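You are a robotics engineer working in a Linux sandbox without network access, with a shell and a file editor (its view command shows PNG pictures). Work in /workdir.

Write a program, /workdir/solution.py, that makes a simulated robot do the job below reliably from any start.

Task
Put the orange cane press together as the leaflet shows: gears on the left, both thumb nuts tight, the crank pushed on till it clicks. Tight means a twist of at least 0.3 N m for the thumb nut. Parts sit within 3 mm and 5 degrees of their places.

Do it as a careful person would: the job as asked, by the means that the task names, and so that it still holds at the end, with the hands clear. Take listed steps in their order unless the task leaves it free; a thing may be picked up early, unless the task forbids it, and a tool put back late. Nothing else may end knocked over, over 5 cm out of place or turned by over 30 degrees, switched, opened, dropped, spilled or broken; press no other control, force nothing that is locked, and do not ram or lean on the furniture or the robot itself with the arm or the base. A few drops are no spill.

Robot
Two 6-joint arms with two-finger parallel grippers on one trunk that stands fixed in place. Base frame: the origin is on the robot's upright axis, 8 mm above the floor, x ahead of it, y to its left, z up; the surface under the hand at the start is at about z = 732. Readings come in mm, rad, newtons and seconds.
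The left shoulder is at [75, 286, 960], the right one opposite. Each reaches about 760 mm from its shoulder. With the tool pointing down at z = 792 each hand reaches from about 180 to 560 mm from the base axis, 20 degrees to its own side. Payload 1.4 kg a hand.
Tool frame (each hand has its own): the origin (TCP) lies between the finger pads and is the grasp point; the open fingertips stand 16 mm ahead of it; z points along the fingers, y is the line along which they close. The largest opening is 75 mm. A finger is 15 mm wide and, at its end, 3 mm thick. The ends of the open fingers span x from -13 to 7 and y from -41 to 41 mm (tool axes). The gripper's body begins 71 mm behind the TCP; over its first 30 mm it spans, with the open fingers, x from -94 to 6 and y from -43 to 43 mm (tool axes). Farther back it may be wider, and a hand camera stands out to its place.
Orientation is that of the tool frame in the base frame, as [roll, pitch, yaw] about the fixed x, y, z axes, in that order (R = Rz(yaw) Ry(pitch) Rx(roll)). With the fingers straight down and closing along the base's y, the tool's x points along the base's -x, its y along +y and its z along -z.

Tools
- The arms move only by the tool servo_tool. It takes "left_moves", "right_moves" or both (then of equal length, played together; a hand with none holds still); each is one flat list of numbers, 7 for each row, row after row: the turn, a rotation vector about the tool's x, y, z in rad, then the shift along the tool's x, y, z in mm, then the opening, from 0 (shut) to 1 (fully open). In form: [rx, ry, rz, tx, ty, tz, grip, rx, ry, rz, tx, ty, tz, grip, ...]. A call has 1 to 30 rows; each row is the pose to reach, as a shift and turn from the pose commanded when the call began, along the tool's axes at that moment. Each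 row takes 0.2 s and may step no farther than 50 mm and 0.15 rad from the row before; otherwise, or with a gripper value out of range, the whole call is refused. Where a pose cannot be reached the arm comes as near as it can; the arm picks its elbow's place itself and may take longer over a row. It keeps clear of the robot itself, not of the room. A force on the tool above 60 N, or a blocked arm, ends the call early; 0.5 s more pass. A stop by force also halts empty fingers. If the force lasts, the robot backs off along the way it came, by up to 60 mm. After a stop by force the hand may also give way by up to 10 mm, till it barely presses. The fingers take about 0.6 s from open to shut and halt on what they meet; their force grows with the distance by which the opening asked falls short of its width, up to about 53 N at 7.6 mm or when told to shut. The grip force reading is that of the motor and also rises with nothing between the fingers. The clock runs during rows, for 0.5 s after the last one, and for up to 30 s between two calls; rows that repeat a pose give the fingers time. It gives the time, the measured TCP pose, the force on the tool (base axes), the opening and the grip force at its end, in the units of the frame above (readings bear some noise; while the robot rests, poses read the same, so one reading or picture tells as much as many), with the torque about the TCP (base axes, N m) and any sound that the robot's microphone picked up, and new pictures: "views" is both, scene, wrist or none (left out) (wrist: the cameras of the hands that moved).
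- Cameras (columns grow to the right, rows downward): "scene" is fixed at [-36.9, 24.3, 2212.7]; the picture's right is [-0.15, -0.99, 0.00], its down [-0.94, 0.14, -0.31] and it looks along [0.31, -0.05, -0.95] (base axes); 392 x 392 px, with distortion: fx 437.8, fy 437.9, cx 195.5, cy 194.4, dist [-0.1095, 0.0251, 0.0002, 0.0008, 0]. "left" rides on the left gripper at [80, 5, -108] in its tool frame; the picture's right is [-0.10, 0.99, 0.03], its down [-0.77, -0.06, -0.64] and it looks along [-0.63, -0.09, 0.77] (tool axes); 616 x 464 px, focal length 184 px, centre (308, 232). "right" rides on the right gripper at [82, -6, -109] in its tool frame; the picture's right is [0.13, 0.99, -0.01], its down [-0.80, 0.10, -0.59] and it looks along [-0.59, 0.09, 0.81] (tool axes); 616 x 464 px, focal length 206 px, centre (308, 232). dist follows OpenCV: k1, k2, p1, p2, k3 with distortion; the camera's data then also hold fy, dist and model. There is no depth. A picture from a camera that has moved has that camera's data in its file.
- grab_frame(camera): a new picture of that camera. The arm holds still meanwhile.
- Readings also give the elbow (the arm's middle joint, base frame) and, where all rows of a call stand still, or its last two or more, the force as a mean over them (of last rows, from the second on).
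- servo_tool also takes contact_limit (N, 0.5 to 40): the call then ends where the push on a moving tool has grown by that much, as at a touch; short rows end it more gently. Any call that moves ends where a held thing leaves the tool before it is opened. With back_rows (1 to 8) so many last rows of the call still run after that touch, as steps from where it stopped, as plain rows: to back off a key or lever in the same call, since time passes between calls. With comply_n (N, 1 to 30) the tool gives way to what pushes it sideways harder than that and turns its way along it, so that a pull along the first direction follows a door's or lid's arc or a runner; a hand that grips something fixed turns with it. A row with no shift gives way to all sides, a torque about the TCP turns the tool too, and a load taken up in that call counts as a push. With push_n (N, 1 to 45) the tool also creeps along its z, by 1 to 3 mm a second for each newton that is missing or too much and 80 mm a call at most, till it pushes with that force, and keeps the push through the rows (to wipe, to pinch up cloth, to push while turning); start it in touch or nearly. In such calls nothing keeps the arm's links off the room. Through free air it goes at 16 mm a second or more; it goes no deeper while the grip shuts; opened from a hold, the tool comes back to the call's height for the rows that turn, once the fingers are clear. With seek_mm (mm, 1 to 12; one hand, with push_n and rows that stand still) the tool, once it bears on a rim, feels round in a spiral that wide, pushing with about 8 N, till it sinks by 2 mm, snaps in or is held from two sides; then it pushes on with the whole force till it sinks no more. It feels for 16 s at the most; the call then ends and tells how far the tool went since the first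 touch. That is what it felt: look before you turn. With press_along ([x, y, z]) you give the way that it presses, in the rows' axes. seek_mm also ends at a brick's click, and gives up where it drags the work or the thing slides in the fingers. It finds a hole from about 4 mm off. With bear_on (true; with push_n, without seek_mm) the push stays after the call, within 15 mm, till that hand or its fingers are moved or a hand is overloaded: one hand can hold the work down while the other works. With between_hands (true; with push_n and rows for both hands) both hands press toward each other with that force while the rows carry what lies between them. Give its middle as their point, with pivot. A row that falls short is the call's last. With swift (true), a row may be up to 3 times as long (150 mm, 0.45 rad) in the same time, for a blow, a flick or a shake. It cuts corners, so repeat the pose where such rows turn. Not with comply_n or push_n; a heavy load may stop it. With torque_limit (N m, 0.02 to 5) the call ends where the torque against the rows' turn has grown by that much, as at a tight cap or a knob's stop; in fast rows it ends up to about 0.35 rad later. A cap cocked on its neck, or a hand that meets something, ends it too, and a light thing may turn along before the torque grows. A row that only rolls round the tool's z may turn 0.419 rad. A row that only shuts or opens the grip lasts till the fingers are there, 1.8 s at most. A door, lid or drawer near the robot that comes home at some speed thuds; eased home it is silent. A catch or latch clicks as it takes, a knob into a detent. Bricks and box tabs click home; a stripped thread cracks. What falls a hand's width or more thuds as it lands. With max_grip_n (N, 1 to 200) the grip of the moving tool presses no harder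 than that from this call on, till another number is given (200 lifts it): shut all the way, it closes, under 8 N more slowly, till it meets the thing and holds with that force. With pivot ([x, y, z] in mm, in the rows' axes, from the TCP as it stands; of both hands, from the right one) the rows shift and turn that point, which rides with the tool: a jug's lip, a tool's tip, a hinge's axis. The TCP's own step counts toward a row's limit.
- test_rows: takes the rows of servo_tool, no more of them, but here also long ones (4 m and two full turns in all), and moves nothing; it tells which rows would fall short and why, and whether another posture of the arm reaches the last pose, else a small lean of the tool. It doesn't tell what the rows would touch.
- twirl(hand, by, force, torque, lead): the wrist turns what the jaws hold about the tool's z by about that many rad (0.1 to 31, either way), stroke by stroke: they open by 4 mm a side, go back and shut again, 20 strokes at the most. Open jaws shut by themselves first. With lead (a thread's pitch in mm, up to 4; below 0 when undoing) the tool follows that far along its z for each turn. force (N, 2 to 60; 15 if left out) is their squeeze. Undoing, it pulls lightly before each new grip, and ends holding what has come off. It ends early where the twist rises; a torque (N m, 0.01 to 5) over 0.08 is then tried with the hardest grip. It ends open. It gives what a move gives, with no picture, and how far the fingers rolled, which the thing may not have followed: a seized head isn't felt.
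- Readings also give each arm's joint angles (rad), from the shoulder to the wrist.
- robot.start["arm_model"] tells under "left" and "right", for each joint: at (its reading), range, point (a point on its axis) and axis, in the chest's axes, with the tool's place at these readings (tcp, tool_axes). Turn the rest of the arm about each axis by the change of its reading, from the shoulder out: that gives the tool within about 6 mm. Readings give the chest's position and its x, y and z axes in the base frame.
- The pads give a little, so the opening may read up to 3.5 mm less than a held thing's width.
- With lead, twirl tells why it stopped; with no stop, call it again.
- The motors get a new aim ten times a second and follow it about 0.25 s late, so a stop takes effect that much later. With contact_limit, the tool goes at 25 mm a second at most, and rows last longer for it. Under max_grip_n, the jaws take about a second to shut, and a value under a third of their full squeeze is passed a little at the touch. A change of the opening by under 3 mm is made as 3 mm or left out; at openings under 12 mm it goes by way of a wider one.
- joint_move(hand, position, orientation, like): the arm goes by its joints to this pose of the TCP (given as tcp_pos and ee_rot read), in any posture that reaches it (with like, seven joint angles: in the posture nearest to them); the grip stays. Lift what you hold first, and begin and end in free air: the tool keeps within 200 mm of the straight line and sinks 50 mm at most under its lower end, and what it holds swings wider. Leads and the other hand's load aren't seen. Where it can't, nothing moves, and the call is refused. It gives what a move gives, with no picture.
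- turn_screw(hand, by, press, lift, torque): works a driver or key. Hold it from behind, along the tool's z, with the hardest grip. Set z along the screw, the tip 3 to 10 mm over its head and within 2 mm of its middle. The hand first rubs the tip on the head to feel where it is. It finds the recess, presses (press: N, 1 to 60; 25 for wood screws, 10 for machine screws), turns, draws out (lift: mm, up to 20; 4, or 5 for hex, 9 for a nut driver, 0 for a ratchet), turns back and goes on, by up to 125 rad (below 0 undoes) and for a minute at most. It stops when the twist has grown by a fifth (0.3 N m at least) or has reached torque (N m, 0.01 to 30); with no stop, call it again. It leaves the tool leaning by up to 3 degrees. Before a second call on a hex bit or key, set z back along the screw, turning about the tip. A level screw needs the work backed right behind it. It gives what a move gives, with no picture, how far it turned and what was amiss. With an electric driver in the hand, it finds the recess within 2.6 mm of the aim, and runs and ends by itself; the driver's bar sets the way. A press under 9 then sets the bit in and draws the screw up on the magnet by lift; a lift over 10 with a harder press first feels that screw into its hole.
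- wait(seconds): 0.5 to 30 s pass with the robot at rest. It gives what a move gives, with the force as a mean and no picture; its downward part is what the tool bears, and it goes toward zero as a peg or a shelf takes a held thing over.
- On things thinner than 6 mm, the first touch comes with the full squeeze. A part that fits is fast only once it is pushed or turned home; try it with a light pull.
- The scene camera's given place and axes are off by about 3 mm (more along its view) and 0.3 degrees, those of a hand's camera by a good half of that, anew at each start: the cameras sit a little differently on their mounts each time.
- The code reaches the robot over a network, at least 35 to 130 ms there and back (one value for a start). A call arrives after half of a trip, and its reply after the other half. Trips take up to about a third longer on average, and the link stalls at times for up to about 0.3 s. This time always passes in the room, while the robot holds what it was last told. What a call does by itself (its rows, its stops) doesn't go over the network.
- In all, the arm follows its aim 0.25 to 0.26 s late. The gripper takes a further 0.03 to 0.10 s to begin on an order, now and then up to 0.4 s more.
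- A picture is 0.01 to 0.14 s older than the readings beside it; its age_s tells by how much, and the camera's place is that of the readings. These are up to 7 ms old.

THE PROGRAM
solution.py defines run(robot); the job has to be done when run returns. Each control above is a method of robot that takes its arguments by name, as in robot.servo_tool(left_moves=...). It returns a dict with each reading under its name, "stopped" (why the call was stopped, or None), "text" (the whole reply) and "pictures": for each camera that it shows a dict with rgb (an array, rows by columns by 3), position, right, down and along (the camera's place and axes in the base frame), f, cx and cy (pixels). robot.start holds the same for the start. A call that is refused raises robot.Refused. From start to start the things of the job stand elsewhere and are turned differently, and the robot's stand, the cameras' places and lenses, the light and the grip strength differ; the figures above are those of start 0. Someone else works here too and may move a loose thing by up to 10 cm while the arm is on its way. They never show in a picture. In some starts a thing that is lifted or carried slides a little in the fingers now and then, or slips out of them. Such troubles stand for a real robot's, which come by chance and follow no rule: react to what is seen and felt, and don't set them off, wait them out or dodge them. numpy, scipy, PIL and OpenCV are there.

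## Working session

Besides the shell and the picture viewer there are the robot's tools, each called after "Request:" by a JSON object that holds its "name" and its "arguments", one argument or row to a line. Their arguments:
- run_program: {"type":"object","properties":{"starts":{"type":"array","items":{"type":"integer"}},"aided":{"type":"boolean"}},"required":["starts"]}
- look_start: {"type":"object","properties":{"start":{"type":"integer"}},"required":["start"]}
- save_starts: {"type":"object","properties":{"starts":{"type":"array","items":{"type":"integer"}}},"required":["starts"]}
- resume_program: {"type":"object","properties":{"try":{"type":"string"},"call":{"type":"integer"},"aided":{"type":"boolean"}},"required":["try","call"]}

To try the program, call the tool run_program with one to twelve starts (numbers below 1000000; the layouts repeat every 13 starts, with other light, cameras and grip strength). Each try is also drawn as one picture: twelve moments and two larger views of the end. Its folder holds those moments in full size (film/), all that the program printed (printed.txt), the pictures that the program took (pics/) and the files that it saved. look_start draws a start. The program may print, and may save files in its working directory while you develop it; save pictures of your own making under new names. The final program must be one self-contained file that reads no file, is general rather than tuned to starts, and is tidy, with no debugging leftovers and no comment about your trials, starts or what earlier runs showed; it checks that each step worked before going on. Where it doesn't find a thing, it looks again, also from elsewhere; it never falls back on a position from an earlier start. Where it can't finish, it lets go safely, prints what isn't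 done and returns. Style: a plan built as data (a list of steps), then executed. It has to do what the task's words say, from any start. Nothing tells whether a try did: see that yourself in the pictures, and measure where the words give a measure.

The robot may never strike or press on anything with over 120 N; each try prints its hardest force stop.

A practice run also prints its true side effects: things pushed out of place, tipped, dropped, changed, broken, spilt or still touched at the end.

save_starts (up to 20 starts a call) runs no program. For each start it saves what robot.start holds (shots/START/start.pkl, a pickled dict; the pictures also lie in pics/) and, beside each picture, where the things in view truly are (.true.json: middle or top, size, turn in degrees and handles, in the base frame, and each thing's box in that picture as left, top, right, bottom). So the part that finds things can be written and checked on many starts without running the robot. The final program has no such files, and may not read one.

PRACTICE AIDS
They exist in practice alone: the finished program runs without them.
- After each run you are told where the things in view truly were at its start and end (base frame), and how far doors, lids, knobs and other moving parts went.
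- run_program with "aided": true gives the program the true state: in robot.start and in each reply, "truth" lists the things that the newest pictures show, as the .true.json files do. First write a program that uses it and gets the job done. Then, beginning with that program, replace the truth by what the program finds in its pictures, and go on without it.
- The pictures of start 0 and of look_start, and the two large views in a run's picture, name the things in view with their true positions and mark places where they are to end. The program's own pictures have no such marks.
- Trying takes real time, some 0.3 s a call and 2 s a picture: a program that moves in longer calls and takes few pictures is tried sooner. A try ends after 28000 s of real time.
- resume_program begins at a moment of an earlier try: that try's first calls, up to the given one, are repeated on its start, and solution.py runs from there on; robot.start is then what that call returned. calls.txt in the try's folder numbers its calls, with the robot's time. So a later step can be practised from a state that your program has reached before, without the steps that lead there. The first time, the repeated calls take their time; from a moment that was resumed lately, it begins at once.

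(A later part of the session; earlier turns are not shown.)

```bash
cd /workdir; cat src/p9_work.py
```

```text
# ------------------------------------------------------------------------------------- the work

SURVEY = np.array([(-15, 340, 1020, 5), (5, 430, 1060, 28), (35, 420, 1060, 25), (55, 350, 1020, 5)])
SURVEY_CHANGES = ((0, 0, 0, 0), (10, 0, -10, 0), (-10, 0, -10, 0), (5, -70, -20, 0))
MOST_MOVES, MOST_REFITS = 30, 6
TIGHT, FIRM, EMPTY = 0.5, 5, 0.9
GROPING = np.array([0.6 * math.sqrt(k) * turn("z", 2.4 * k)[:2, 0] for k in range(36)])


class Worker:
    """Looks, moves and fetches things. `out` lists the hands that are not parked, in the order in which they came."""

    def __init__(self, robot):
        self.robot, self.belief = robot, Filter()
        self.hands = [Hand(robot, side, self.belief) for side in SIDES]
        self.world = World(self.belief, self.hands, robot.start["pictures"]["scene"])
        self.hands[0].partner, self.hands[1].partner = self.hands[::-1]
        self.out, self.surveys = [], 0

    def scene(self):
        return self.world.scene_view(self.robot.grab_frame(camera="scene")["pictures"]["scene"])

    def begin(self):
        """Lifts both arms and swings them aside."""
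        for hand in self.hands:
            hand.rest_here()
            lifted, parked = hand.q - (0, 0.35, 0, 0, 0, 0), stance(hand.side, *PARKED)
            hand.glide([lifted, np.r_[parked[0], lifted[1:]], parked], opening=FULL_OPENING)
            hand.rest_here()

    def look_around(self):
        """Views of the whole table from all cameras, each time from slightly other places."""
        self.park()
        views, change = [self.scene()], SURVEY_CHANGES[self.surveys % len(SURVEY_CHANGES)]
        self.surveys += 1
        for hand in self.hands:
            self.out.append(hand)
            for place in SURVEY + change:
                hand.glide([stance(hand.side, *place)], opening=FULL_OPENING)
                views.insert(1, self.world.hand_view(hand, hand.picture()))
            hand.glide([stance(hand.side, *place) for place in (SURVEY[2], SURVEY[1], PARKED)])
            self.out.pop()
        return views

    def survey(self, extra=()):
        """Finds the frame, and the parts that are not known yet or no longer where they were, the clearer ones first."""
        world, views = self.world, self.look_around()

        def rating(thing):
            return max(world.observe(view, thing) for view in views) if thing else UNSEEN

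        untouched = world.frame is None
        if untouched:
            ahead = (np.abs(AREA_X - 480) < 230) & (np.abs(AREA_Y) < 350)
            world.frame = (self.surveys == 1 and world.discover(views[:1], FRAME, ahead, FAIR)) or world.discover(views, FRAME, ahead)
            if rating(world.frame) < LIKELY:
                world.things, world.frame = [], None
                raise Setback("the frame is not seen")
            world.find_table_top(views)
        else:
            for thing in [thing for thing in [world.frame] + world.loose_things() if rating(thing) < LIKELY and thing.kind.grips]:
                world.distrust(thing.pose(), 0.85)
                world.forget(thing)
        wanted = ON_THE_TABLE + extra
        for least, kind in itertools.product((FAIR, 0), wanted):
            if len(world.find(kind)) < wanted.count(kind):
                thing = world.discover(views, kind, world.odds * world.trust, least, kind.rests + kind.falls * (not untouched))
                if thing and rating(thing) < (SURE if kind in extra else UNSEEN):
                    world.forget(thing)
                elif thing:
                    thing.has_fallen = not untouched
                    thing.doubt = NO_DOUBT * thing.pose()[2, 2] * (1 if untouched else 0.25)
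            if kind is BLUE and untouched and not world.find(REST):
                world.find_rest(views)

    def travel(self, hand, q, opening=None):
        """Takes a hand to a posture by a clear way. Fingers that have no room to open do so at its end."""
        room = Room(self.world, hand, beside=[hand.partner.q])
        if opening and opening > hand.width + 1 and room.arm_clearance(hand.q, opening)[0] < 8:
            self.travel(hand, q)
            return hand.grip(opening)
        route = [hand.q, *room.route(q, hand.width if opening is None else opening)]
        hand.glide(route[1:], 35 if hand.opening else 14, opening)
        hand.weigh(route[-2])

    def go(self, hand, tool, opening=None, alone=True):
        """Takes a hand to a tool pose; if it is to be alone, the other one makes room first."""
        if alone:
            self.park(but=hand)
        self.out += [hand] * (hand not in self.out)
        self.travel(hand, hand.joints(tool), opening)

    def park(self, but=None):
        while self.out not in ([], [but]):
            self.travel(self.out[-1], stance(self.out[-1].side, *PARKED))
            self.out.pop()

    def look(self, hand, subject=None):
        """Takes a picture with a hand's camera and learns from the things near it, but for the subject."""
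        world = self.world
        view = world.hand_view(hand, hand.picture())
        hand.forget_views()
        world.take_bearings(view, hand)
        for thing in world.loose_things():
            if thing is not subject and norm(origin(thing.pose() - view.pose())) < 330:
                self.belief.loosen(thing.place, world.lying(thing.place.value, 0.7, 0.02))
                world.observe(view, thing, 0.5)
        return view

    def watch(self, hand, thing, beside=None):
        """Takes a hand to where its camera sees a thing well, alone or beside the other one at these postures."""
        hand.tried.append(best_view(self.world, hand, thing, beside))
        self.go(hand, hand.tried[-1], FULL_OPENING, not beside)

    def look_at_load(self, thing, afresh=False):
        """Sees how a thing sits in the fingers, as it may have slid; `afresh`, also which way up it is."""
        views = [self.look(hand, thing) for hand in self.out[::-1]]
        if not self.world.track(views, thing, twist_spread((0.4, 0.1, 0.4), (0.004, 0.012, 0.004), inv(thing.place.value))):
            raise Setback(f"the {thing.kind.name} is not seen in the fingers")
        if afresh and self.world.proves_flipped(views[0], thing):
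            raise Setback(f"the {thing.kind.name} is the other way up")

    def make_sure(self, hand, thing, tool):
        """Looks whether a thing is still at its place. Gives a tool pose at the thing, set right by that look."""
        world, grip = self.world, inv(thing.pose()) @ tool
        if world.confirm(self.look(hand, thing), thing) < LIKELY:
            world.distrust(thing.pose(), 0.6)
            world.forget(thing)
            raise Setback(f"the {thing.kind.name} is gone")
        if np.abs(difference(thing.pose() @ grip, tool) / tolerance(15, 15, 15, 14)).max() > 1:
            raise Setback(f"the {thing.kind.name} is not where it was")
        return thing.pose() @ grip

    def drag(self, thing, hand, tool, way):
        """Moves a thing that cannot be gripped where it lies, with the fingertips on top of it."""
        hand.tried.append(tool)
        self.go(hand, raised(tool, 40 * Z), 0)
        hand.rake(self.make_sure(hand, thing, tool), way, 5)
        place = raised(thing.place.value, way)
        self.belief.reset(thing.place, place, self.world.lying(place, 10, 0.2))
        self.world.confirm(self.look(hand, thing), thing)

    def seize(self, hand, thing, tool, way, grip, width):
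        """Comes down a way to a tool pose at a thing and shuts the fingers on it."""
        opening = opening_for(width)
        hand.glide(hand.line(hand.pose(), raised(tool, 40 * unit(way))), 12, opening)
        hand.glide(hand.line(hand.pose(), raised(tool, 5 * Z)), 4, contact_limit=1.5 * LIGHT_TOUCH)
        if norm(origin(hand.pose() - tool)) < 22:
            hand.settle(raised(tool, 4 * Z), tolerance(1.5, 1.5, 4, 2), tries=4)
            hand.settle(tool, tolerance(2, 2, 1.3, 2.5), tries=5)
        arrived = np.abs(difference(hand.pose(), tool) / tolerance(6, 6, 6.5, 7)).max() < 1
        if arrived:
            hand.grip(0)
        if not max(EMPTY, width - 3.5) < hand.width < width + 1.5:
            hand.grip(opening)
            hand.slide(raised(tool, way))
            raise Setback(f"the fingers {'missed' if arrived else 'did not get to'} the {thing.kind.name}")
        place = twist(untwist(inv(hand.pose()) @ tool) * (1, 0, 1, 0, 1, 0)) @ inv(grip)
        self.world.hand_over(thing, hand, place, twist_spread((2.5, 0.7, 2.5), (0.015, 0.02, 0.015), inv(place)))
        hand.bear(thing.kind.weight, apply(place, [thing.kind.balance])[0])

    def pick(self, thing, planner):
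        """Takes a thing from the table."""
        choice = planner.best_grip(thing, self.out[:1])
        if choice is None:
            return self.drag(thing, *planner.best_pull(thing))
        hand, tool, grip, width = choice
        hand.tried.append(tool)
        above = raised(tool, way_out(tool))
        self.go(hand, above, FULL_OPENING if Room(self.world, hand).crowding(above, 0 * Z, FULL_OPENING) < 0.5 else opening_for(width))
        self.seize(hand, thing, self.make_sure(hand, thing, tool), way_out(tool), grip, width)
        thing.home, thing.grip, thing.last_hold = thing.pose(), inv(thing.place.value), None
        hand.slide(raised(hand.pose(), way_out(tool)))

    def lay(self, hand, thing, spot, pose):
        """Lowers the held thing to a pose below it, by touch, and lets it drop onto the spot."""
        world = self.world
        hand.feel(between(hand.pose(), pose @ inv(thing.place.value), 2))
        place = shift(*origin(thing.pose() - pose)[:2]) @ inv(world.table.pose()) @ spot
        hand.release(20)
        world.hand_over(thing, world.table, place, world.lying(place, 3, 0.08))
        hand.slide(raised(hand.pose(), way_out(hand.pose())))

    def set_down(self, hand, thing, spot, tool):
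        pose, corners = tool @ thing.place.value, self.world.scale * thing.kind.shape.corners
        pose = shift(z=apply(spot, corners)[:, 2].min() - apply(pose, corners)[:, 2].min()) @ pose
        self.go(hand, raised(pose, 45 * Z) @ inv(thing.place.value))
        self.look_at_load(thing)
        hand.feel(between(hand.pose(), raised(pose, 10 * Z) @ inv(thing.place.value), 4))
        if hand.settle(raised(pose, 7 * Z), tolerance(4, 4, 4, 1.5), thing.place.value, tries=3) > 2.5:
            self.world.distrust(spot, 0.9)
            hand.slide(raised(hand.pose(), 30 * Z))
            raise Setback("something lies in the way")
        self.lay(hand, thing, spot, pose)

    def put_back(self, thing):
        """Lays the held thing where it was taken from."""
        thing.place.value = inv(thing.grip)
        self.go(thing.carrier, raised(thing.home, way_out(thing.home @ thing.grip)) @ thing.grip)
        self.lay(thing.carrier, thing, thing.home, thing.home)

    def enter(self, hand, thing, step, release):
        """Brings the held thing into the mouth of its seat; if it meets the rim, tries a little aside.

        Gives its poses on the way in, by the way that is left.
        """
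        world, mouth = self.world, step.entry

        def on_way(left, aside=0.0):
            way = max(left - step.drops[release], 0) * step.direction + aside
            return world.frame.pose() @ world.sized(raised(step.releases[release], way))

        tools = np.array([on_way(left) for left in (0, step.entry, step.entry + step.hover)]) @ inv(thing.place.value)
        hand.tried.append(tools[0])
        self.go(hand, tools[-1])
        with contextlib.suppress(Setback):
            margins = np.array([15 * Z, 20 * SIDES[hand.side] * Y, -50 * tools[0, :3, 2]])
            self.watch(hand.partner, thing, list(hand.joints(raised(tools[:, None], margins).reshape(-1, 4, 4))))
        self.look_at_load(thing, afresh=True)
        for aside in step.play * GROPING[:step.tries] @ [X, np.cross(X, step.direction)]:
            hand.slide(*(on_way(mouth + spare, aside) @ inv(thing.place.value) for spare in (12, 9)))
            axes = world.frame.pose()[:3, :3]
            turns, tangent = hand.arc(axes @ step.direction, thing.place.value)
            axes += np.outer(tangent - axes @ step.direction, step.direction)
            for _ in range(3):
                self.look_at_load(thing)
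                before = thing.pose()
                miss = hand.settle(raised(on_way(mouth, aside), 7 * tangent), step.aim, thing.place.value, axes)
                if miss < 1 and norm(origin(thing.pose() - before)) < 6:
                    break
            for beyond in (0, 6):
                hand.swing(turns * (step.entry - step.probe - beyond - self.way_left(thing, step)))
                depth = step.entry - self.way_left(thing, step)
                if depth > 0.7 * step.probe:
                    return on_way
            mouth = step.entry - np.clip(depth - 3, -2.5, 2.5)
        hand.slide(on_way(step.entry + step.hover) @ inv(thing.place.value))
        raise Setback(f"the {thing.kind.name} did not find its way in")

    def way_left(self, thing, step):
        """How far a thing is from its seat along the way in, going by its foremost corner."""
        world, corners = self.world, thing.kind.shape.corners
        now = apply(world.sized(inv(world.frame.pose()) @ thing.pose(), -1), corners)
        return (now @ step.direction).min() - (apply(step.seat, corners) @ step.direction).min()

    def let_go(self, hand, thing, pose):
        hand.release(12)

    def shove_home(self, hand, thing, pose):
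        """Lets the pan go on its near stop; the fingertip outside it shoves it off, so that it drops between the stops."""
        frame = self.world.frame.pose()
        hand.settle(pose, tolerance(1.2, 0.5, 1.2, (0.6, 2, 0.5)), thing.place.value, frame)
        start = hand.pose()
        hand.release(18)
        tips = np.sort(apply(inv(frame) @ start, box(3, hand.width / 2, [2 * PAD]))[:, 0])
        goal = raised(start, frame[:3, :3] @ (-PAN_EDGE * self.world.scale - tips[1], 0, 3))
        for beyond, within in ((-9, 3), (-2, 1.2), (4, 1.5)):
            hand.settle(raised(goal, beyond * frame[:3, 0]), tolerance(within, 0.8, 2, 1.5), axes=frame, tries=4)
        hand.glide(hand.line(goal, raised(goal, 3 * Z - 6 * frame[:3, 0])), 12, hand.width + 6)

    def leave(self, hand, thing, step, way):
        self.world.hand_over(thing, self.world.frame, self.world.sized(step.seat), twist_spread(1.5, 0.03))
        hand.slide(raised(hand.pose(), way))

    def lower_in(self, hand, thing, step, release):
        """Lowers the held thing into its seat and lets it go. It is lined up anew at each stop and where it snags."""
        drop, grip = step.drops[release], inv(thing.place.value)
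        way, left_at = (step.entry + step.hover - drop) * Z, inv(step.seat) @ raised(step.releases[release], step.retake - drop * Z)
        thing.last_hold = thing.last_hold or (hand, self.world.sized(left_at) @ grip, way, grip, hand.width)
        on_way, stops, snags = self.enter(hand, thing, step, release), [*step.stops, drop], 0
        while snags < 3:
            hand.feel(between(hand.pose(), on_way(stops[0]) @ inv(thing.place.value), 3))
            left = self.way_left(thing, step) + 2
            if left > stops[0] + 8:
                snags, stops[-1] = snags + 1, step.drops.max()
            else:
                left = stops.pop(0)
                if not stops:
                    step.let_go(self, hand, thing, on_way(drop))
                    return self.leave(hand, thing, step, way)
            with contextlib.suppress(Setback):
                self.look_at_load(thing)
            hand.settle(on_way(left), tolerance(0.8, 0.7, 2.5, 1.0), thing.place.value, self.world.frame.pose(), 5)
        hand.slide(on_way(step.entry + step.hover) @ inv(thing.place.value))
        raise Setback(f"the {thing.kind.name} did not go in")

    def push_on(self, hand, thing, step, release):
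        """Slides the held crank onto its shaft and pushes ever harder till it clicks.

        A light pull tries it; then light pushes bring the roller back to the middle of its play.
        """
        def left_after(*forces):
            for force in forces:
                hand.push(force * inwards, hub)
            return self.way_left(thing, step)

        on_way, clicks = self.enter(hand, thing, step, release), hand.clicks
        inwards, hub = -self.world.frame.pose()[:3, :3] @ step.direction, thing.place.value
        for force, (x, z) in zip(range(3, 60, 3), np.vstack([0 * GROPING[:6], 6 * GROPING])):
            if hand.clicks == clicks and (force < 10 or self.way_left(thing, step) < 6):
                hand.push(force * inwards, hub @ shift(x, 0, z))
        innermost, pulled = left_after(10, 4, 0), left_after(-3, -4)
        if hand.clicks == clicks or pulled > 11:
            hand.feel(between(hand.pose(), on_way(step.entry + step.hover) @ inv(hub), 4))
            if self.way_left(thing, step) > step.entry:
                raise Setback(f"the {thing.kind.name} did not click")
        for force in np.arange(1.2, 6, 0.2):
            if left_after(force, 0) < innermost + 0.6 * ROLLER_PLAY:
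                break
        thing.fitted = True
        hand.release(12)
        self.leave(hand, thing, step, -50 * hand.pose()[:3, 2])

    def take_out(self, thing, step):
        """Takes a thing out of the frame as it was put in. Tells whether the fingers can get at it."""
        hand, approach, way, grip, width = thing.last_hold
        tool = thing.pose() @ approach
        if np.isinf(Room(self.world, hand, thing).crowding(tool, way, width + 6)):
            return False
        self.go(hand, raised(tool, way), opening_for(width))
        self.look(hand)
        self.seize(hand, thing, thing.pose() @ approach, way, grip, width)
        hand.slide(raised(tool, way))
        return True

    def ease_in(self, pan, step):
        """Nudges a pan that rests on a stop, so that it drops between the stops. If it is amiss otherwise, it is taken out."""
        world = self.world
        x, _, z, _, pitch, _ = difference(pan.place.value, world.sized(step.seat))
        way = (math.copysign(17, pitch - x * DEG / 2) - x) * world.frame.pose()[:3, 0]
        on_stop = z < 9 and (abs(x) > step.within[0] or z > step.within[2] or abs(pitch) > step.within[4])
        choice = on_stop and best_hook(world, pan, way)
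        if not choice:
            return self.take_out(pan, step)
        hand, hook = choice[0], inv(pan.pose()) @ choice[1]
        self.go(hand, raised(pan.pose() @ hook, 40 * Z), 0)
        self.look(hand)
        hand.settle(raised(pan.pose() @ hook, 40 * Z), tolerance(1.5, 1.5, 4, 2), tries=4)
        hand.rake(pan.pose() @ hook, way, 1.5)
        return True

    def inspect(self, thing, step):
        """Looks for a thing on the way to its seat, from ever more sides if in doubt. Tells whether it is seen to sit amiss."""
        world, seat, errors = self.world, self.world.sized(step.seat), []
        places = raised(seat, np.vstack([np.arange(0, step.entry, 7)[:, None] * step.direction, *step.astray]))
        for count, hand in enumerate(2 * sorted(self.hands, key=lambda hand: hand not in self.out[:1]), 1):
            with contextlib.suppress(Setback):
                self.watch(hand, thing)
                if world.locate([self.look(hand, thing)], thing, places, lambda _: spread(step.slack)) >= LIKELY:
                    errors.append(difference(thing.place.value, seat))
            seen = 2 * len(errors) >= count
            if seen and count >= step.looks and np.abs(np.median(errors, 0) / step.within).max() < 1:
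                return False
        if seen:
            thing.place.value = displaced(seat, np.median(errors, 0))
        else:
            self.survey((thing.kind,))
            if len(world.find(thing.kind)) > ON_THE_TABLE.count(thing.kind):
                world.forget(thing)
                raise Setback(f"the {thing.kind.name} has fallen out")
        return seen

    def check_seat(self, thing, step):
        """Makes sure that a thing has come to its seat, and mends that if not."""
        thing.amiss = self.inspect(thing, step)
        thing.refits += thing.amiss
        if thing.amiss and thing.refits <= MOST_REFITS and step.mend(self, thing, step):
            raise Setback(f"the {thing.kind.name} did not sit right")
        self.world.hand_over(thing, self.world.frame, self.world.sized(step.seat), twist_spread(0.5, 0.01))
        thing.fitted = True

    def screw_down(self, nut, step):
        """Turns a nut down its stud, stroke by stroke, till it sits on the plate and is firm.

        Each stroke in a row that is soon stopped adds to its firmness; one that stalls or shows the twist, once more.
        A nut that has had twice its turns is as firm as the pads can make it.
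        """
        world, seat = self.world, self.world.sized(step.seat)
        hand, stroke = best_stroke(world, world.frame.pose() @ seat, nut)
        world.hand_over(nut, world.frame, raised(seat, THREAD_LENGTH * Z), twist_spread((0.4, 0.4, 4), (0.01, 0.01, 0.2)))
        hand.tried.append(nut.pose() @ stroke[0])
        self.go(hand, raised(hand.tried[-1], way_out(hand.tried[-1], 35)), opening_for(NUT_WIDTH))
        firmness = misses = 0
        for _ in range(round(4 * math.pi * THREAD_LENGTH / THREAD_PITCH / STROKE_STEP / (len(stroke) - 1))):
            self.belief.loosen(nut.place, twist_spread((0, 0, 1), (0, 0, 0.1)))
            misses += world.observe(self.look(hand, nut), nut) < LIKELY
            height = max(0, (nut.place.value - seat)[2, 3])
            if firmness >= FIRM or misses > 3:
                break
            tools = world.frame.pose() @ raised(seat, height * Z) @ stroke
            hand.slide(tools[0])
            if hand.settle(tools[0], tolerance(2, 2, 1.5, 3), tries=6) > 3:
                break
            hand.grip(0)
            gripped, before = abs(hand.width - NUT_WIDTH * world.scale) < 4, hand.pose()
            stopped = gripped and not hand.rub(tools[1:], 5 * (height > 6), torque_limit=TIGHT)
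            turned = difference(before, hand.pose())[5] / DEG if stopped else np.inf
            signs = int(turned < 38) + int(turned < 11 or -hand.torque[2] > 0.8 * TIGHT)
            firmness = firmness + signs if signs else 0
            misses += 2 * (not gripped)
            hand.grip(opening_for(NUT_WIDTH))
            path = hand.joints(tools)
            hand.glide(path[norm(path - hand.q).argmin()::-1], 50)
        else:
            firmness = FIRM
        hand.slide(raised(hand.pose(), way_out(hand.pose(), 35)))
        nut.fitted = firmness >= FIRM and height < 3
        if not nut.fitted:
            self.inspect(nut, step)
            raise Setback("the nut did not go down tight")

    def advance(self, step, planner):
        """Does the next thing that the step needs. Tells whether the step is done."""
        world = self.world
        parts = [thing for thing in world.find(step.kind) if not thing.fitted]
        if not parts:
            raise Setback(f"no {step.kind.name} is seen")
        thing = min(parts, key=lambda part: (part.carrier is world.table, norm(origin(part.pose() - world.frame.pose()))))
        if thing.carrier is world.table:
            self.pick(thing, planner)
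        elif thing.carrier is world.frame:
            step.finish(self, thing, step)
        else:
            try:
                self.look_at_load(thing, afresh=True)
                release, spot = planner.best_place(thing)
            except Setback:
                self.put_back(thing)
                raise
            if spot is None:
                step.fit(self, thing.carrier, thing, step, release)
            else:
                self.set_down(thing.carrier, thing, *spot)
        return thing.fitted

    def held_things(self):
        return [thing for thing in self.world.things if thing.carrier in self.hands]

    def take_stock(self, step, in_doubt):
        """Looks for what has slipped from the fingers, and over the table if in doubt or if no part for the step is known."""
        world, seat = self.world, self.world.sized(step.seat)
        for thing in self.held_things():
            if thing.carrier.opening or thing.carrier.width <= EMPTY:
                thing.carrier.release(12)
                if thing.last_hold and norm(origin(world.frame.pose() @ seat - thing.pose())[:2]) < 30:
                    world.hand_over(thing, world.frame, seat, twist_spread(1.5, 0.03))
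                    self.inspect(thing, step)
                else:
                    world.forget(thing)
                    self.survey()
        if (in_doubt and not self.held_things()) or all(thing.fitted for thing in world.find(step.kind)):
            self.survey()

    def carry_out(self, step):
        planner, in_a_row = None, 0
        for hand in self.hands:
            hand.tried.clear()
        for _ in range(MOST_MOVES):
            try:
                self.take_stock(step, in_a_row % 3 == 2)
                planner = planner or Planner(self.world, step)
                if self.advance(step, planner):
                    return True
                in_a_row = 0
            except (Setback, self.robot.Refused) as setback:
                in_a_row += 1
                print(f"{step.title}: {setback}")
        for thing in self.held_things():
            with contextlib.suppress(Setback, self.robot.Refused):
                self.put_back(thing)
        return False


# ------------------------------------------------------------------------------------- the plan

@dataclass(eq=False)
class Step:
    """One part to fit. It comes to its `seat` in the frame against `direction`, and meets its guides `entry` before.

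    It is lined up there within `aim`, held in one of the `attitudes`, and let go one of the `drops` short of the seat,
    with room for a `shove`. Then it is looked for along that way and at the places `astray` from the seat, give or take
    `slack`; if it is not `within` these limits of the seat, that is mended.
    """
    title: str
    kind: Kind
    seat: np.ndarray
    attitudes: np.ndarray
    entry: float
    aim: np.ndarray
    play: float
    hover: float = 38
    drops: tuple = (0,)
    direction: tuple = (0, 0, 1)
    stops: tuple = ()
    shove: float = 0
    retake: tuple = (0, 0, 0)
    within: tuple = tuple(tolerance(4, 4, 5, 7))
    slack: tuple = tuple(tolerance(1.5, 1.5, 2.5, 2.3))
    looks: int = 1
    astray: tuple = ()
    probe: float = 8
    tries: int = 12
    fit: callable = Worker.lower_in
    let_go: callable = Worker.let_go
    finish: callable = Worker.check_seat
    mend: callable = Worker.take_out

    def __post_init__(self):
        self.direction = np.array(self.direction, float)
        which, self.drops = grid(np.arange(len(self.attitudes)), self.drops)
        self.releases = raised(self.seat @ self.attitudes[which], self.drops[:, None] * self.direction)


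EITHER_WAY = turn("z", np.array([0, math.pi]))
FAR_EDGE_UP = np.vstack([shift(-PAN_EDGE - 6) @ turn("y", -tilt * DEG) @ shift(PAN_EDGE) @ EITHER_WAY for tilt in (25, 30, 35, 40)])


def bearing_steps(kind, height, drops):
    return [Step(f"{side} {kind.name}", kind, shift(0, -SIDES[side] * CHEEK_Y, height), EITHER_WAY, POST_TOP - height,
                 tolerance(0.9, 0.45, 3.5, (1.8, 1.8, 1.0)), 1.0, drops=drops) for side in SIDES]


def roller_step(kind, height):
    return Step(kind.name, kind, shift(z=height), turn("y", ANY_TURN), POST_TOP + 22 - height, tolerance(2.5, 1.5, 5, 1.5), 2.0, 30, (1, 5), stops=(30,))


def nut_step(side):
    seat = shift(SIDES[side] * STUD_X, -SIDES[side] * CHEEK_Y, POST_TOP + PLATE_THICKNESS)
    return Step(f"{side} thumb nut", NUT, seat, turn("z", ANY_TURN), STUD_TOP - seat[2, 3], tolerance(0.4, 0.4, 3.5, (1.5, 1.5, 8)), 0.8, 25,
                (THREAD_LENGTH,), finish=Worker.screw_down)


PLAN = [
    Step("juice pan", PAN, shift(z=BASE_TOP), FAR_EDGE_UP, POST_TOP - BASE_TOP - 9, tolerance(3.0, 1.2, 5, 1.5), 2.0, 25,
         (7,), stops=(60, 16), probe=14, shove=20, retake=(13, 0, 3), let_go=Worker.shove_home, mend=Worker.ease_in,
         astray=tuple((side * x, 0, 3.5) for side in (-1, 1) for x in range(11, 60, 7)),
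         slack=tolerance(2.5, 1.5, 0.8, (0.6, 2.3, 2.3)), within=tolerance(3.2, 1.3, 1.5, (4, 1.7, 4)), looks=4),
    *bearing_steps(BRASS, SLOT_FOOT, (24, 32, 40, 48, 56, 64)),
    roller_step(GREEN, GREEN_AXIS),
    *bearing_steps(WHITE, GREEN_AXIS, (0, 8, 16, 24, 56)),
    roller_step(BLUE, BLUE_AXIS),
    *bearing_steps(BLACK, BLUE_AXIS, (8, 14)),
    Step("top plate", PLATE, shift(z=POST_TOP), EITHER_WAY, STUD_TOP - POST_TOP, tolerance(0.55, 0.55, 3, (1.3, 1.3, 0.4)), 1.2, 25),
    *map(nut_step, SIDES),
    Step("crank", CRANK, shift(0, 18 - BLUE_END, BLUE_AXIS + 2), turn("y", np.arange(-90, 91, 15) * DEG), 18,
         tolerance(0.4, 3.5, 0.4, (1.2, 5, 1.2)), 1.0, 25, direction=(0, -1, 0), probe=15, tries=36, fit=Worker.push_on),
]


def run(robot):
    worker = Worker(robot)
    with contextlib.suppress(Setback, robot.Refused):
        worker.begin()
    undone = list(itertools.dropwhile(worker.carry_out, PLAN))
    with contextlib.suppress(Setback, robot.Refused):
        worker.park()
    faults = [thing.kind.name for thing in worker.world.things if thing.fitted and thing.amiss] + [step.title for step in undone]
    print("Not done: " + ", ".join(faults) if faults else "The press is put together.")
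```

```bash
cd /workdir; cat dev/mont.py; ls pics/m.png; cat src/p8_planner.py
```

```text
import sys,cv2,numpy as np
# usage: mont.py cols scale [crop x0,y0,x1,y1|-] files...   (hand pictures are turned upright)
cols=int(sys.argv[1]);sc=float(sys.argv[2]);crop=sys.argv[3];ims=[]
for f in sys.argv[4:]:
    im=cv2.imread(f)
    if f.endswith(('left.png','right.png')): im=im[::-1,::-1]
    if crop!='-':
        x0,y0,x1,y1=map(int,crop.split(','));im=im[y0:y1,x0:x1]
    im=cv2.resize(im,None,fx=sc,fy=sc,interpolation=cv2.INTER_CUBIC if sc>1 else cv2.INTER_AREA)
    if ims and im.shape!=ims[0].shape: im=cv2.resize(im,ims[0].shape[1::-1])
    cv2.putText(im,f.split('/')[-1][:-4],(2,12),0,0.45,(0,255,255));ims.append(im)
while len(ims)%cols: ims.append(ims[0]*0)
cv2.imwrite('/workdir/pics/m.png',np.vstack([np.hstack(ims[i:i+cols]) for i in range(0,len(ims),cols)]))
pics/m.png
# ------------------------------------------------------------------------------------- planning

FAR = 25
HAND_OVER_COST = 4.0
STROKE_STEP = 7.5 * DEG
WRIST_ROLLS = np.arange(-90, 91, 45) * DEG
PARKED = (-70, 290, 1040, 15)
HEEL = (-92, 0, -55, 1)


def stance(side, inwards, radius, height, tilt):
    """Joint angles for a tool place that is given round the arm's own base, in degrees and mm."""
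    azimuth = SIDES[side] * inwards * DEG
    x, y, _ = arm_base(side) + radius * turn("z", azimuth)[:3, 0]
    return inverse(side, tool_pose((x, y, height), azimuth, tilt * DEG))


def gap(a, A, b, B):
    """The clearance between two shapes at their poses, up to FAR."""
    least = FAR
    for shape, other, T in ((a, b, inv(B) @ A), (b, a, inv(A) @ B)):
        points = apply(T, shape.skin)
        points = points[((points > other.low - FAR) & (points < other.high + FAR)).all(1)]
        if len(points):
            least = min(least, other.distance(points).min())
    return least


def cheapest(costs, toll, patience=40, best=np.inf):
    """About the least sum of cost and toll below `best`, and its index. Tolls are never negative and dear to work out."""
    choice = None
    for flat in np.argsort(costs, axis=None)[:patience]:
        index = np.unravel_index(flat, costs.shape)
        if costs[index] >= best - 0.3:
            break
        total = costs[index] + toll(*index)
        if total < best:
            best, choice = total, index
    return best, choice


def way_out(tool, length=60):
    """The way by which a tool leaves a thing on the table: half upwards, half backwards."""
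    return length * unit(Z - tool[..., :3, 2])


class Room:
    """What an arm has to keep clear of while the other one is parked, or at the postures `beside` it."""

    def __init__(self, world, hand, ignored=None, beside=None):
        self.hand, self.floor, self.tolls = hand, origin(world.table.pose())[2], {}
        self.load = [(thing.kind.bulk, inv(hand.pose()) @ world.body(thing)) for thing in world.things if thing.carrier is hand]
        self.obstacles = [(SHELF, shift(8, 0, 8))] + [(thing.kind.bulk, world.body(thing)) for thing in world.things
                                                      if thing.carrier is not hand and thing is not ignored]
        self.obstacles += [body for q in beside or [stance(hand.partner.side, *PARKED)] for body in hand.partner.bodies(q, FULL_OPENING)]
        corners = [apply(T, shape.corners) for shape, T in self.obstacles]
        self.low, self.high = np.array([c.min(0) for c in corners]), np.array([c.max(0) for c in corners])

    def clearance(self, bodies):
        """The least gap between these bodies and any obstacle, and their height over the table."""
        least, lowest = FAR, np.inf
        for shape, T in bodies:
            corners = apply(T, shape.corners)
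            lowest = min(lowest, corners[:, 2].min())
            for i in np.flatnonzero(((corners.max(0) > self.low - FAR) & (corners.min(0) < self.high + FAR)).all(1)):
                if least > 0:
                    least = min(least, gap(shape, T, *self.obstacles[i]))
        return least, lowest - self.floor

    def arm_clearance(self, q, opening, load=()):
        """The same for the arm at a posture. The robot keeps off its shelf as if the fingers were fully open."""
        tool = self.hand.pose(q)
        least, height = self.clearance(self.hand.bodies(q, opening) + [(shape, tool @ T) for shape, T in load])
        return min(least, gap(gripper_shape(FULL_OPENING), forward(self.hand.side, q), SHELF, np.eye(4))), height

    def strain(self, tools, ways):
        """The cost of standing at these tool poses and at the ends of their ways; infinite out of reach."""
        hand, ways = self.hand, np.broadcast_to(ways, origin(tools).shape)
        cost = np.full(tools.shape[:-2], np.inf)
        heights = tools[..., 2, :] @ np.c_[hand.bracket.value[:, 3], HEEL] - self.floor
        able = (tools[..., 2, 2] < -0.3) & (heights > (22, 3)).all(-1) & (norm(origin(tools) - arm_base(hand.side)) < 770)
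        if able.any():
            spare = np.minimum(*(leeway(hand.joints(T, 1)) for T in (tools[able], raised(tools[able], ways[able]))))
            cost[able] = np.where(spare > 0.035, 0.06 / spare, np.inf) + 14 * (1 + tools[able][:, 2, 2])**2
            for T in hand.tried:
                cost[able] += 3 * np.exp(-np.square((tools[able] - T) / (0.6, 0.6, 0.6, 50)).sum((1, 2)))
        return cost

    def crowding(self, tool, way, opening):
        """The cost of how close the arm comes to things on a straight way; infinite if it touches."""
        key = np.r_[tool[:3, :3].ravel() * 50, origin(tool), way, opening].round().astype(int).tobytes()
        if key not in self.tolls:
            least = FAR
            for q in self.hand.joints(raised(tool, way * np.linspace(0, 1, 1 + math.ceil(norm(way) / 25))[:, None])):
                if least > 1:
                    clear, height = self.arm_clearance(q, opening)
                    least = min(least, clear, 4 * height)
            self.tolls[key] = 8 / min(least, 12) - 8 / 12 if least > 1 else np.inf
        return self.tolls[key]

    def freedom(self, q, opening):
        clear, height = self.arm_clearance(q, opening, self.load)
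        return min(clear, height / 3)

    def escapes(self, q):
        """Postures above or behind q, for a route to pass."""
        T = forward(self.hand.side, q)
        near = [q] + [inverse(self.hand.side, raised(T, way)) for way in (50 * Z, 110 * Z, -60 * T[:3, 2], -130 * T[:3, 2])]
        found = np.array([p - (0, lift, 0, 0, 0, 0) for p in near for lift in (0, 0.12, 0.3, 0.55)])[1:]
        return found[leeway(found) > 0.02]

    def route(self, goal, opening, caution=0.7):
        """Joint waypoints from where the arm is to the goal, ever clearer of everything away from the ends."""
        ends = np.array([self.hand.q, goal])
        nodes = np.vstack([ends, *map(self.escapes, ends)])
        at_ends = np.array([self.freedom(q, opening) for q in ends])

        def passable(q):
            allowed = (np.minimum(at_ends - 1.5, caution * at_ends) + 0.2 * caution**2 * norm((q - ends) * LEVERS)).min()
            return self.freedom(q, opening) > min(allowed, FAR - 3)

        nodes = nodes[[passable(q) for q in nodes]]
        lengths = norm((nodes[:, None] - nodes) * LEVERS) + 20
        tested = set()
        while True:
            total, before = dijkstra(lengths, indices=1, return_predecessors=True)
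            if np.isinf(total[0]) and caution > 0.3:
                return self.route(goal, opening, 0.6 * caution)
            if np.isinf(total[0]):
                raise Setback("there is no clear way for the arm")
            way = [0]
            while way[-1] != 1:
                a, b = way[-1], before[way[-1]]
                if (a, b) not in tested and not all(map(passable, np.linspace(nodes[a], nodes[b], 2 + int(lengths[a, b] / 22))[1:-1])):
                    lengths[a, b] = lengths[b, a] = np.inf
                    break
                tested.add((a, b))
                way.append(b)
            else:
                return nodes[way[1:]]


def insight(shape, eye, bodies):
    """How sharply the edges seen from an eye fix the pose of a shape. Eye and bodies are given in its frame."""
    edges = shape.edges_seen(eye, 100)
    edges = edges[in_sight(eye, edges[:, 0], bodies)]
    rays = edges[:, 0] - eye
    across = np.cross(rays, edges[:, 1])
    slope = np.c_[unit(across), np.cross(edges[:, 0] - shape.centre, unit(across)) / shape.radius]
    return slope.T * (5e6 * edges[:, 4, 2] * norm(across) / norm(rays)**4) @ slope


def best_view(world, hand, thing, beside=None):
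    """The tool pose from which a hand's camera adds most to what the other hand's camera sees of a thing."""
    room, shape, body = Room(world, hand, beside=beside), thing.kind.shape, world.body(thing)
    middle = apply(body, [shape.centre])[0]
    bearing = math.atan2(*(middle - arm_base(hand.side))[1::-1])
    aside, above, far = grid(np.arange(-100, 101, 20) * DEG, np.array([8, 25, 45, 65]) * DEG, (130, 170, 220, 290, 380))
    eyes = middle + origin(turn("z", bearing + aside) @ turn("y", above) @ shift(-far))
    aside, tilt, roll = grid((-0.5, 0, 0.5), (0.1, 0.45, 0.8), np.arange(-1.5, 1.6, 0.5))
    attitudes = tool_pose((0, 0, 0), bearing + aside, tilt, roll)
    tools = raised(attitudes, eyes[:, None] - origin(attitudes @ hand.lens))
    middles = apply(inv(tools), [middle]).reshape(-1, 3)
    framed = (unit(apply(inv(hand.lens), middles))[:, 2] > 0.8) & ~gripper_shape(FULL_OPENING).hides(origin(hand.lens), middles, 15)
    costs = np.where(framed.reshape(len(eyes), -1), room.strain(tools, 0 * Z) / 3, np.inf)
    others = [(other.kind.shape, world.body(other)) for other in world.things if other is not thing]
    others = [(other, inv(body) @ T, 0.5) for other, T in others + hand.partner.bodies(hand.partner.q, hand.partner.width) * bool(beside)]
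    known = np.eye(6) / 25 + 0.2 * bool(beside) * insight(shape, origin(inv(body) @ hand.partner.pose() @ hand.partner.lens), ())
    for i in np.flatnonzero(np.isfinite(costs.min(1))):
        costs[i] += 3 * math.log(np.trace(inv(known + insight(shape, apply(inv(body), eyes[i:i + 1])[0], others))))
    _, choice = cheapest(costs, lambda *i: np.inf if room.freedom(hand.joints(tools[i]), FULL_OPENING) < FAR - 1 else 0, 2000)
    if choice is None:
        raise Setback(f"the {thing.kind.name} cannot be looked at")
    return tools[choice]


def best_stroke(world, seat, nut):
    """The hand and its tool poses, in the frame of a nut's seat, for the easiest clockwise stroke about the stud."""
    holds = world.sized(np.array([T for T, _, _ in grips((0, 0, 15.5), ALONG_Y, NUT_WIDTH)]))
    tools = turn("z", -STROKE_STEP * np.arange(72)) @ holds[:, None]
    rooms = [Room(world, hand, nut) for hand in world.arms]
    strains = np.array([room.strain(seat @ tools, 14 * Z) for room in rooms])
    counts = np.arange(5, 26, 4)
    costs = np.array([[strains[..., first:first + count].mean(-1) + 60 / count for first in range(48)] for count in counts])

    def toll(length, first, h, hold):
        start = seat @ tools[hold, first:first + 1]
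        if np.isinf(rooms[h].strain(start, THREAD_LENGTH * Z + way_out(start, 35))[0]):
            return np.inf
        return max(rooms[h].crowding(seat @ tool, 0 * Z, NUT_WIDTH + 16) for tool in tools[hold, first:first + counts[length]:2]) / 2

    _, choice = cheapest(costs, toll, 1500)
    if choice is None:
        raise Setback("the nut cannot be turned")
    length, first, h, hold = choice
    return world.arms[h], tools[hold, first:first + counts[length]]


def easiest_drag(world, thing, tips, way, costs=0):
    """The hand and its tool pose for dragging a thing a way, out of poses for each hand's shut fingertips."""
    rooms, tools = [Room(world, hand, thing) for hand in world.arms], tips @ shift(z=-2 * PAD)
    strains = np.array([room.strain(T, 40 * Z) + room.strain(raised(T, way), 50 * Z) for room, T in zip(rooms, tools)])

    def toll(h, i):
        if gap(gripper_shape(0), raised(tools[h, i], 7 * Z), thing.kind.shape, world.body(thing)) < 2:
            return np.inf
        return rooms[h].crowding(tools[h, i], way, 0) + rooms[h].crowding(raised(tools[h, i], 45 * Z), way, 0)

    _, choice = cheapest(strains / 2 + costs, toll, 1500)
    return choice and (world.arms[choice[0]], tools[choice])


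def best_fingerhold(world, thing, way):
    """The hand, and the tool pose with its fingertips on top of a thing, to drag it a way without upsetting it."""
    body, shape = world.body(thing), thing.kind.shape
    middle = apply(body, [shape.centre])[0]
    points = apply(body, shape.faces[0][shape.faces[1] @ body[2, :3] > 0.7])
    loaded = points + 0.25 * (points[:, 2:] - world.table.pose()[2, 3]) * unit(way)
    which, tilt, roll = grid(np.arange(len(points)), np.arange(-12, 70, 8) * DEG, WRIST_ROLLS)
    tips = [tool_pose(points[which].T, math.atan2(*(middle - arm_base(side))[1::-1]), tilt, roll) for side in SIDES]
    return easiest_drag(world, thing, tips, way, 6 * (norm((loaded[which] - middle)[:, :2]) / shape.radius)**2)


def best_hook(world, pan, way):
    """The hand, and the tool pose with its fingertips beside the near wall of the pan, to move it a way by that wall."""
    x = -PAN_EDGE + (-10 if way @ pan.pose()[:3, 0] > 0 else 20)
    y, tilt, roll = grid(np.arange(-24, 25, 12), np.arange(4, 50, 8) * DEG, WRIST_ROLLS)
    tips = pan.pose() @ world.sized(tool_pose((x, y, 14), 0, tilt, roll))
    return easiest_drag(world, pan, [tips, tips], way, np.abs(y) / 20)


def free_spots(world, thing, rests):
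    """Poses for a thing on bare table in front of the robot, and what each costs."""
    kind, bare = thing.kind, world.table_top & (world.trust == 1)
    for other in world.things:
        if other is not thing:
            bare &= 1 - world.footprint(other)
    x, y, yaw = grid(np.arange(280, 620, 20), np.arange(-440, 450, 20), np.arange(0, 360, 30) * DEG)
    poses, prices = [], []
    for rest in map(world.sized, rests):
        places = shift(x, y) @ turn("z", yaw) @ shift(*-apply(rest, [kind.shape.centre])[0, :2]) @ rest
        spare = sample(depth_in(bare), cell(apply(places, kind.bulk.skin[::4]))).min(1)
        costs = np.where(spare > 15, 35 / np.clip(spare, 1, 70), np.inf) + np.hypot(x - 380, y) / 300
        for _ in range(100 if len(rests) < 3 else 48):
            i = costs.argmin()
            poses.append(world.table.pose() @ places[i])
            prices.append(costs[i])
            costs[(np.hypot(x - x[i], y - y[i]) < 85) & (yaw == yaw[i])] = np.inf
    return np.array(poses), np.array(prices)


def opening_for(width):
    return min(width + 18, FULL_OPENING)


class Planner:
    """Chooses hands, grips and, where need be, spots to set a thing down on its way to a step's seat.

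    `lying` is what it should cost to finish by each hand, from each spot, with each grip.
    """

    def __init__(self, world, step):
        self.world, self.step = world, step
        poses, widths, self.grip_costs = map(np.array, zip(*step.kind.grips))
        self.grips, self.widths = world.sized(poses), widths * world.scale
        self.rooms = self.seat_costs = self.spots = self.prices = self.tips = self.lying = None

    def best_seat(self, room, grip, width):
        """The cost and the number of the easiest release."""
        step, frame = self.step, self.world.frame.pose()
        ways = (step.entry + step.hover - step.drops)[:, None] * self.world.scale * (frame[:3, :3] @ step.direction)
        tools = frame @ shift(step.shove) @ self.world.sized(step.releases) @ grip
        return cheapest(step.drops / 20 + room.strain(tools, ways), lambda i: room.crowding(tools[i], ways[i], width + 6))

    def prospects(self, thing):
        """What it should cost to finish once either hand holds the thing by each grip."""
        self.rooms = [Room(self.world, hand, thing) for hand in self.world.arms]
        if self.seat_costs is None or np.isinf(self.seat_costs).all():
            self.seat_costs = np.array([[self.best_seat(room, *grip)[0] for grip in zip(self.grips, self.widths)] for room in self.rooms])
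        if np.isinf(self.seat_costs).all():
            raise Setback("the seat is out of reach")
        kind, pose = thing.kind, thing.pose() if thing.carrier is self.world.table else thing.home
        rests, self.tips = kind.falls if kind in (GREEN, BLUE) else kind.rests, np.zeros(1)
        if kind.tip and pose[2, 2] < 0.9:
            rests, self.tips = kind.rests + kind.falls, np.array([0, -kind.tip, kind.tip])
        self.spots, self.prices = free_spots(self.world, thing, rests)
        strains = np.array([self.laying(room, self.grips)[1] for room in self.rooms])
        held = self.seat_costs
        for _ in range(4):
            self.lying = (self.prices + HAND_OVER_COST)[:, None] + strains[..., 0] + (self.grip_costs + held)[:, None]
            held = np.minimum(self.seat_costs, (strains.min(-1) + self.lying.min((0, 2))[:, None]).min(1))
        return held

    def laying(self, room, grips):
        """The tool poses that set the thing down, by spot, grip and how far it is tipped, and their costs."""
        tipped = grips[:, None] @ shift(z=PAD) @ turn("y", self.tips) @ shift(z=-PAD)
        tools = shift(z=12 * np.abs(self.tips)) @ self.spots[:, None, None] @ tipped
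        return tools, room.strain(tools, 45 * Z) + 2 * np.abs(self.tips)

    def pick_toll(self, rooms, pose, h, g):
        tool = pose @ self.grips[g]
        return rooms[h].crowding(tool, way_out(tool), opening_for(self.widths[g]))

    def best_spot(self, room, grip, width, limit, patience):
        """The cost to finish by way of the best spot, if it is below the limit, and that spot with its tool pose."""
        (tools, strains), hoped = self.laying(room, grip[None]), self.lying.min((0, 2))

        def toll(i, *how):
            crowding = room.crowding(tools[i][how], way_out(tools[i][how]), opening_for(width))
            if np.isinf(crowding):
                return crowding
            return crowding + cheapest(self.lying[:, i], functools.partial(self.pick_toll, self.rooms, self.spots[i]), 20)[0] - hoped[i]

        cost, choice = cheapest(hoped[:, None, None] + strains, toll, patience, limit)
        return cost, choice and (self.spots[choice[0]], tools[choice])

    def best_grip(self, thing, favourites=()):
        """The hand, its tool pose, the grip and its width by which to pick the thing up, or None."""
        kind, held = thing.kind, self.prospects(thing)
        poses = thing.pose() @ turn("z", np.array(kind.turns))
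        tools = poses[:, None] @ self.grips
        rooms = [Room(self.world, hand) for hand in self.world.arms]
        strains = [room.strain(tools, way_out(tools)) + (room.hand not in favourites) / 2 for room in rooms]

        def toll(h, t, g):
            crowding = self.pick_toll(rooms, poses[t], h, g)
            if np.isinf(crowding):
                return crowding
            return crowding + self.best_spot(self.rooms[h], self.grips[g], self.widths[g], self.seat_costs[h, g], 8)[0] - held[h, g]

        _, choice = cheapest((held + self.grip_costs)[:, None] + kind.turn_cost * np.abs(kind.turns)[:, None] + strains, toll, 1500)
        return choice and (self.world.arms[choice[0]], tools[choice[1:]], self.grips[choice[2]], self.widths[choice[2]])

    def best_pull(self, thing):
        """The hand, its tool pose and the straight way by which to drag a thing to where it is easier to grip."""
        world, (bearing, length) = self.world, grid(ANY_TURN, (40, 80, 120))
        ways = length[:, None] * turn("z", bearing)[:, :3, 0]
        ends = apply(world.body(thing), [thing.kind.shape.centre]) + ways
        costs = length / 100 + (norm(ends[:, None] - origin(self.spots)) / 50 + self.prices).min(1)
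        costs[sample(depth_in(world.table_top & (AREA_X > 200)), cell(ends)[None])[0] < 40] = np.inf
        for i in np.flatnonzero(np.isfinite(costs)):
            path = raised(world.body(thing), np.arange(20, length[i] + 11, 10)[:, None] * unit(ways[i]))
            clear = min(self.rooms[0].clearance([(thing.kind.bulk, T)])[0] for T in path)
            costs[i] += 12 / max(clear, 4) + 2 * max(4 - clear, 0)

        def toll(i):
            if not best_fingerhold(world, thing, ways[i]):
                return np.inf
            pose = raised(thing.pose(), ways[i])
            strains = np.array([room.strain(pose @ self.grips, 45 * Z) for room in self.rooms])
            return cheapest(strains, functools.partial(self.pick_toll, self.rooms, pose), best=5)[0]

        _, choice = cheapest(costs, toll, len(ways))
        if choice is None:
            raise Setback(f"the {thing.kind.name} is out of reach")
        return *best_fingerhold(world, thing, ways[choice]), ways[choice]

    def best_place(self, thing):
        """Where the hand that holds the thing should put it: the number of a release, or else a spot on the table."""
        self.prospects(thing)
        hand, grip = thing.carrier, inv(thing.place.value)
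        room = self.rooms[self.world.arms.index(hand)]
        seat_cost, seat = self.best_seat(room, grip, hand.width)
        _, spot = self.best_spot(room, grip, hand.width, seat_cost - 2, 100)
        if spot:
            return None, spot
        if not seat:
            raise Setback(f"there is no place to put the {thing.kind.name}")
        self.seat_costs = None
        return seat[0], None
```

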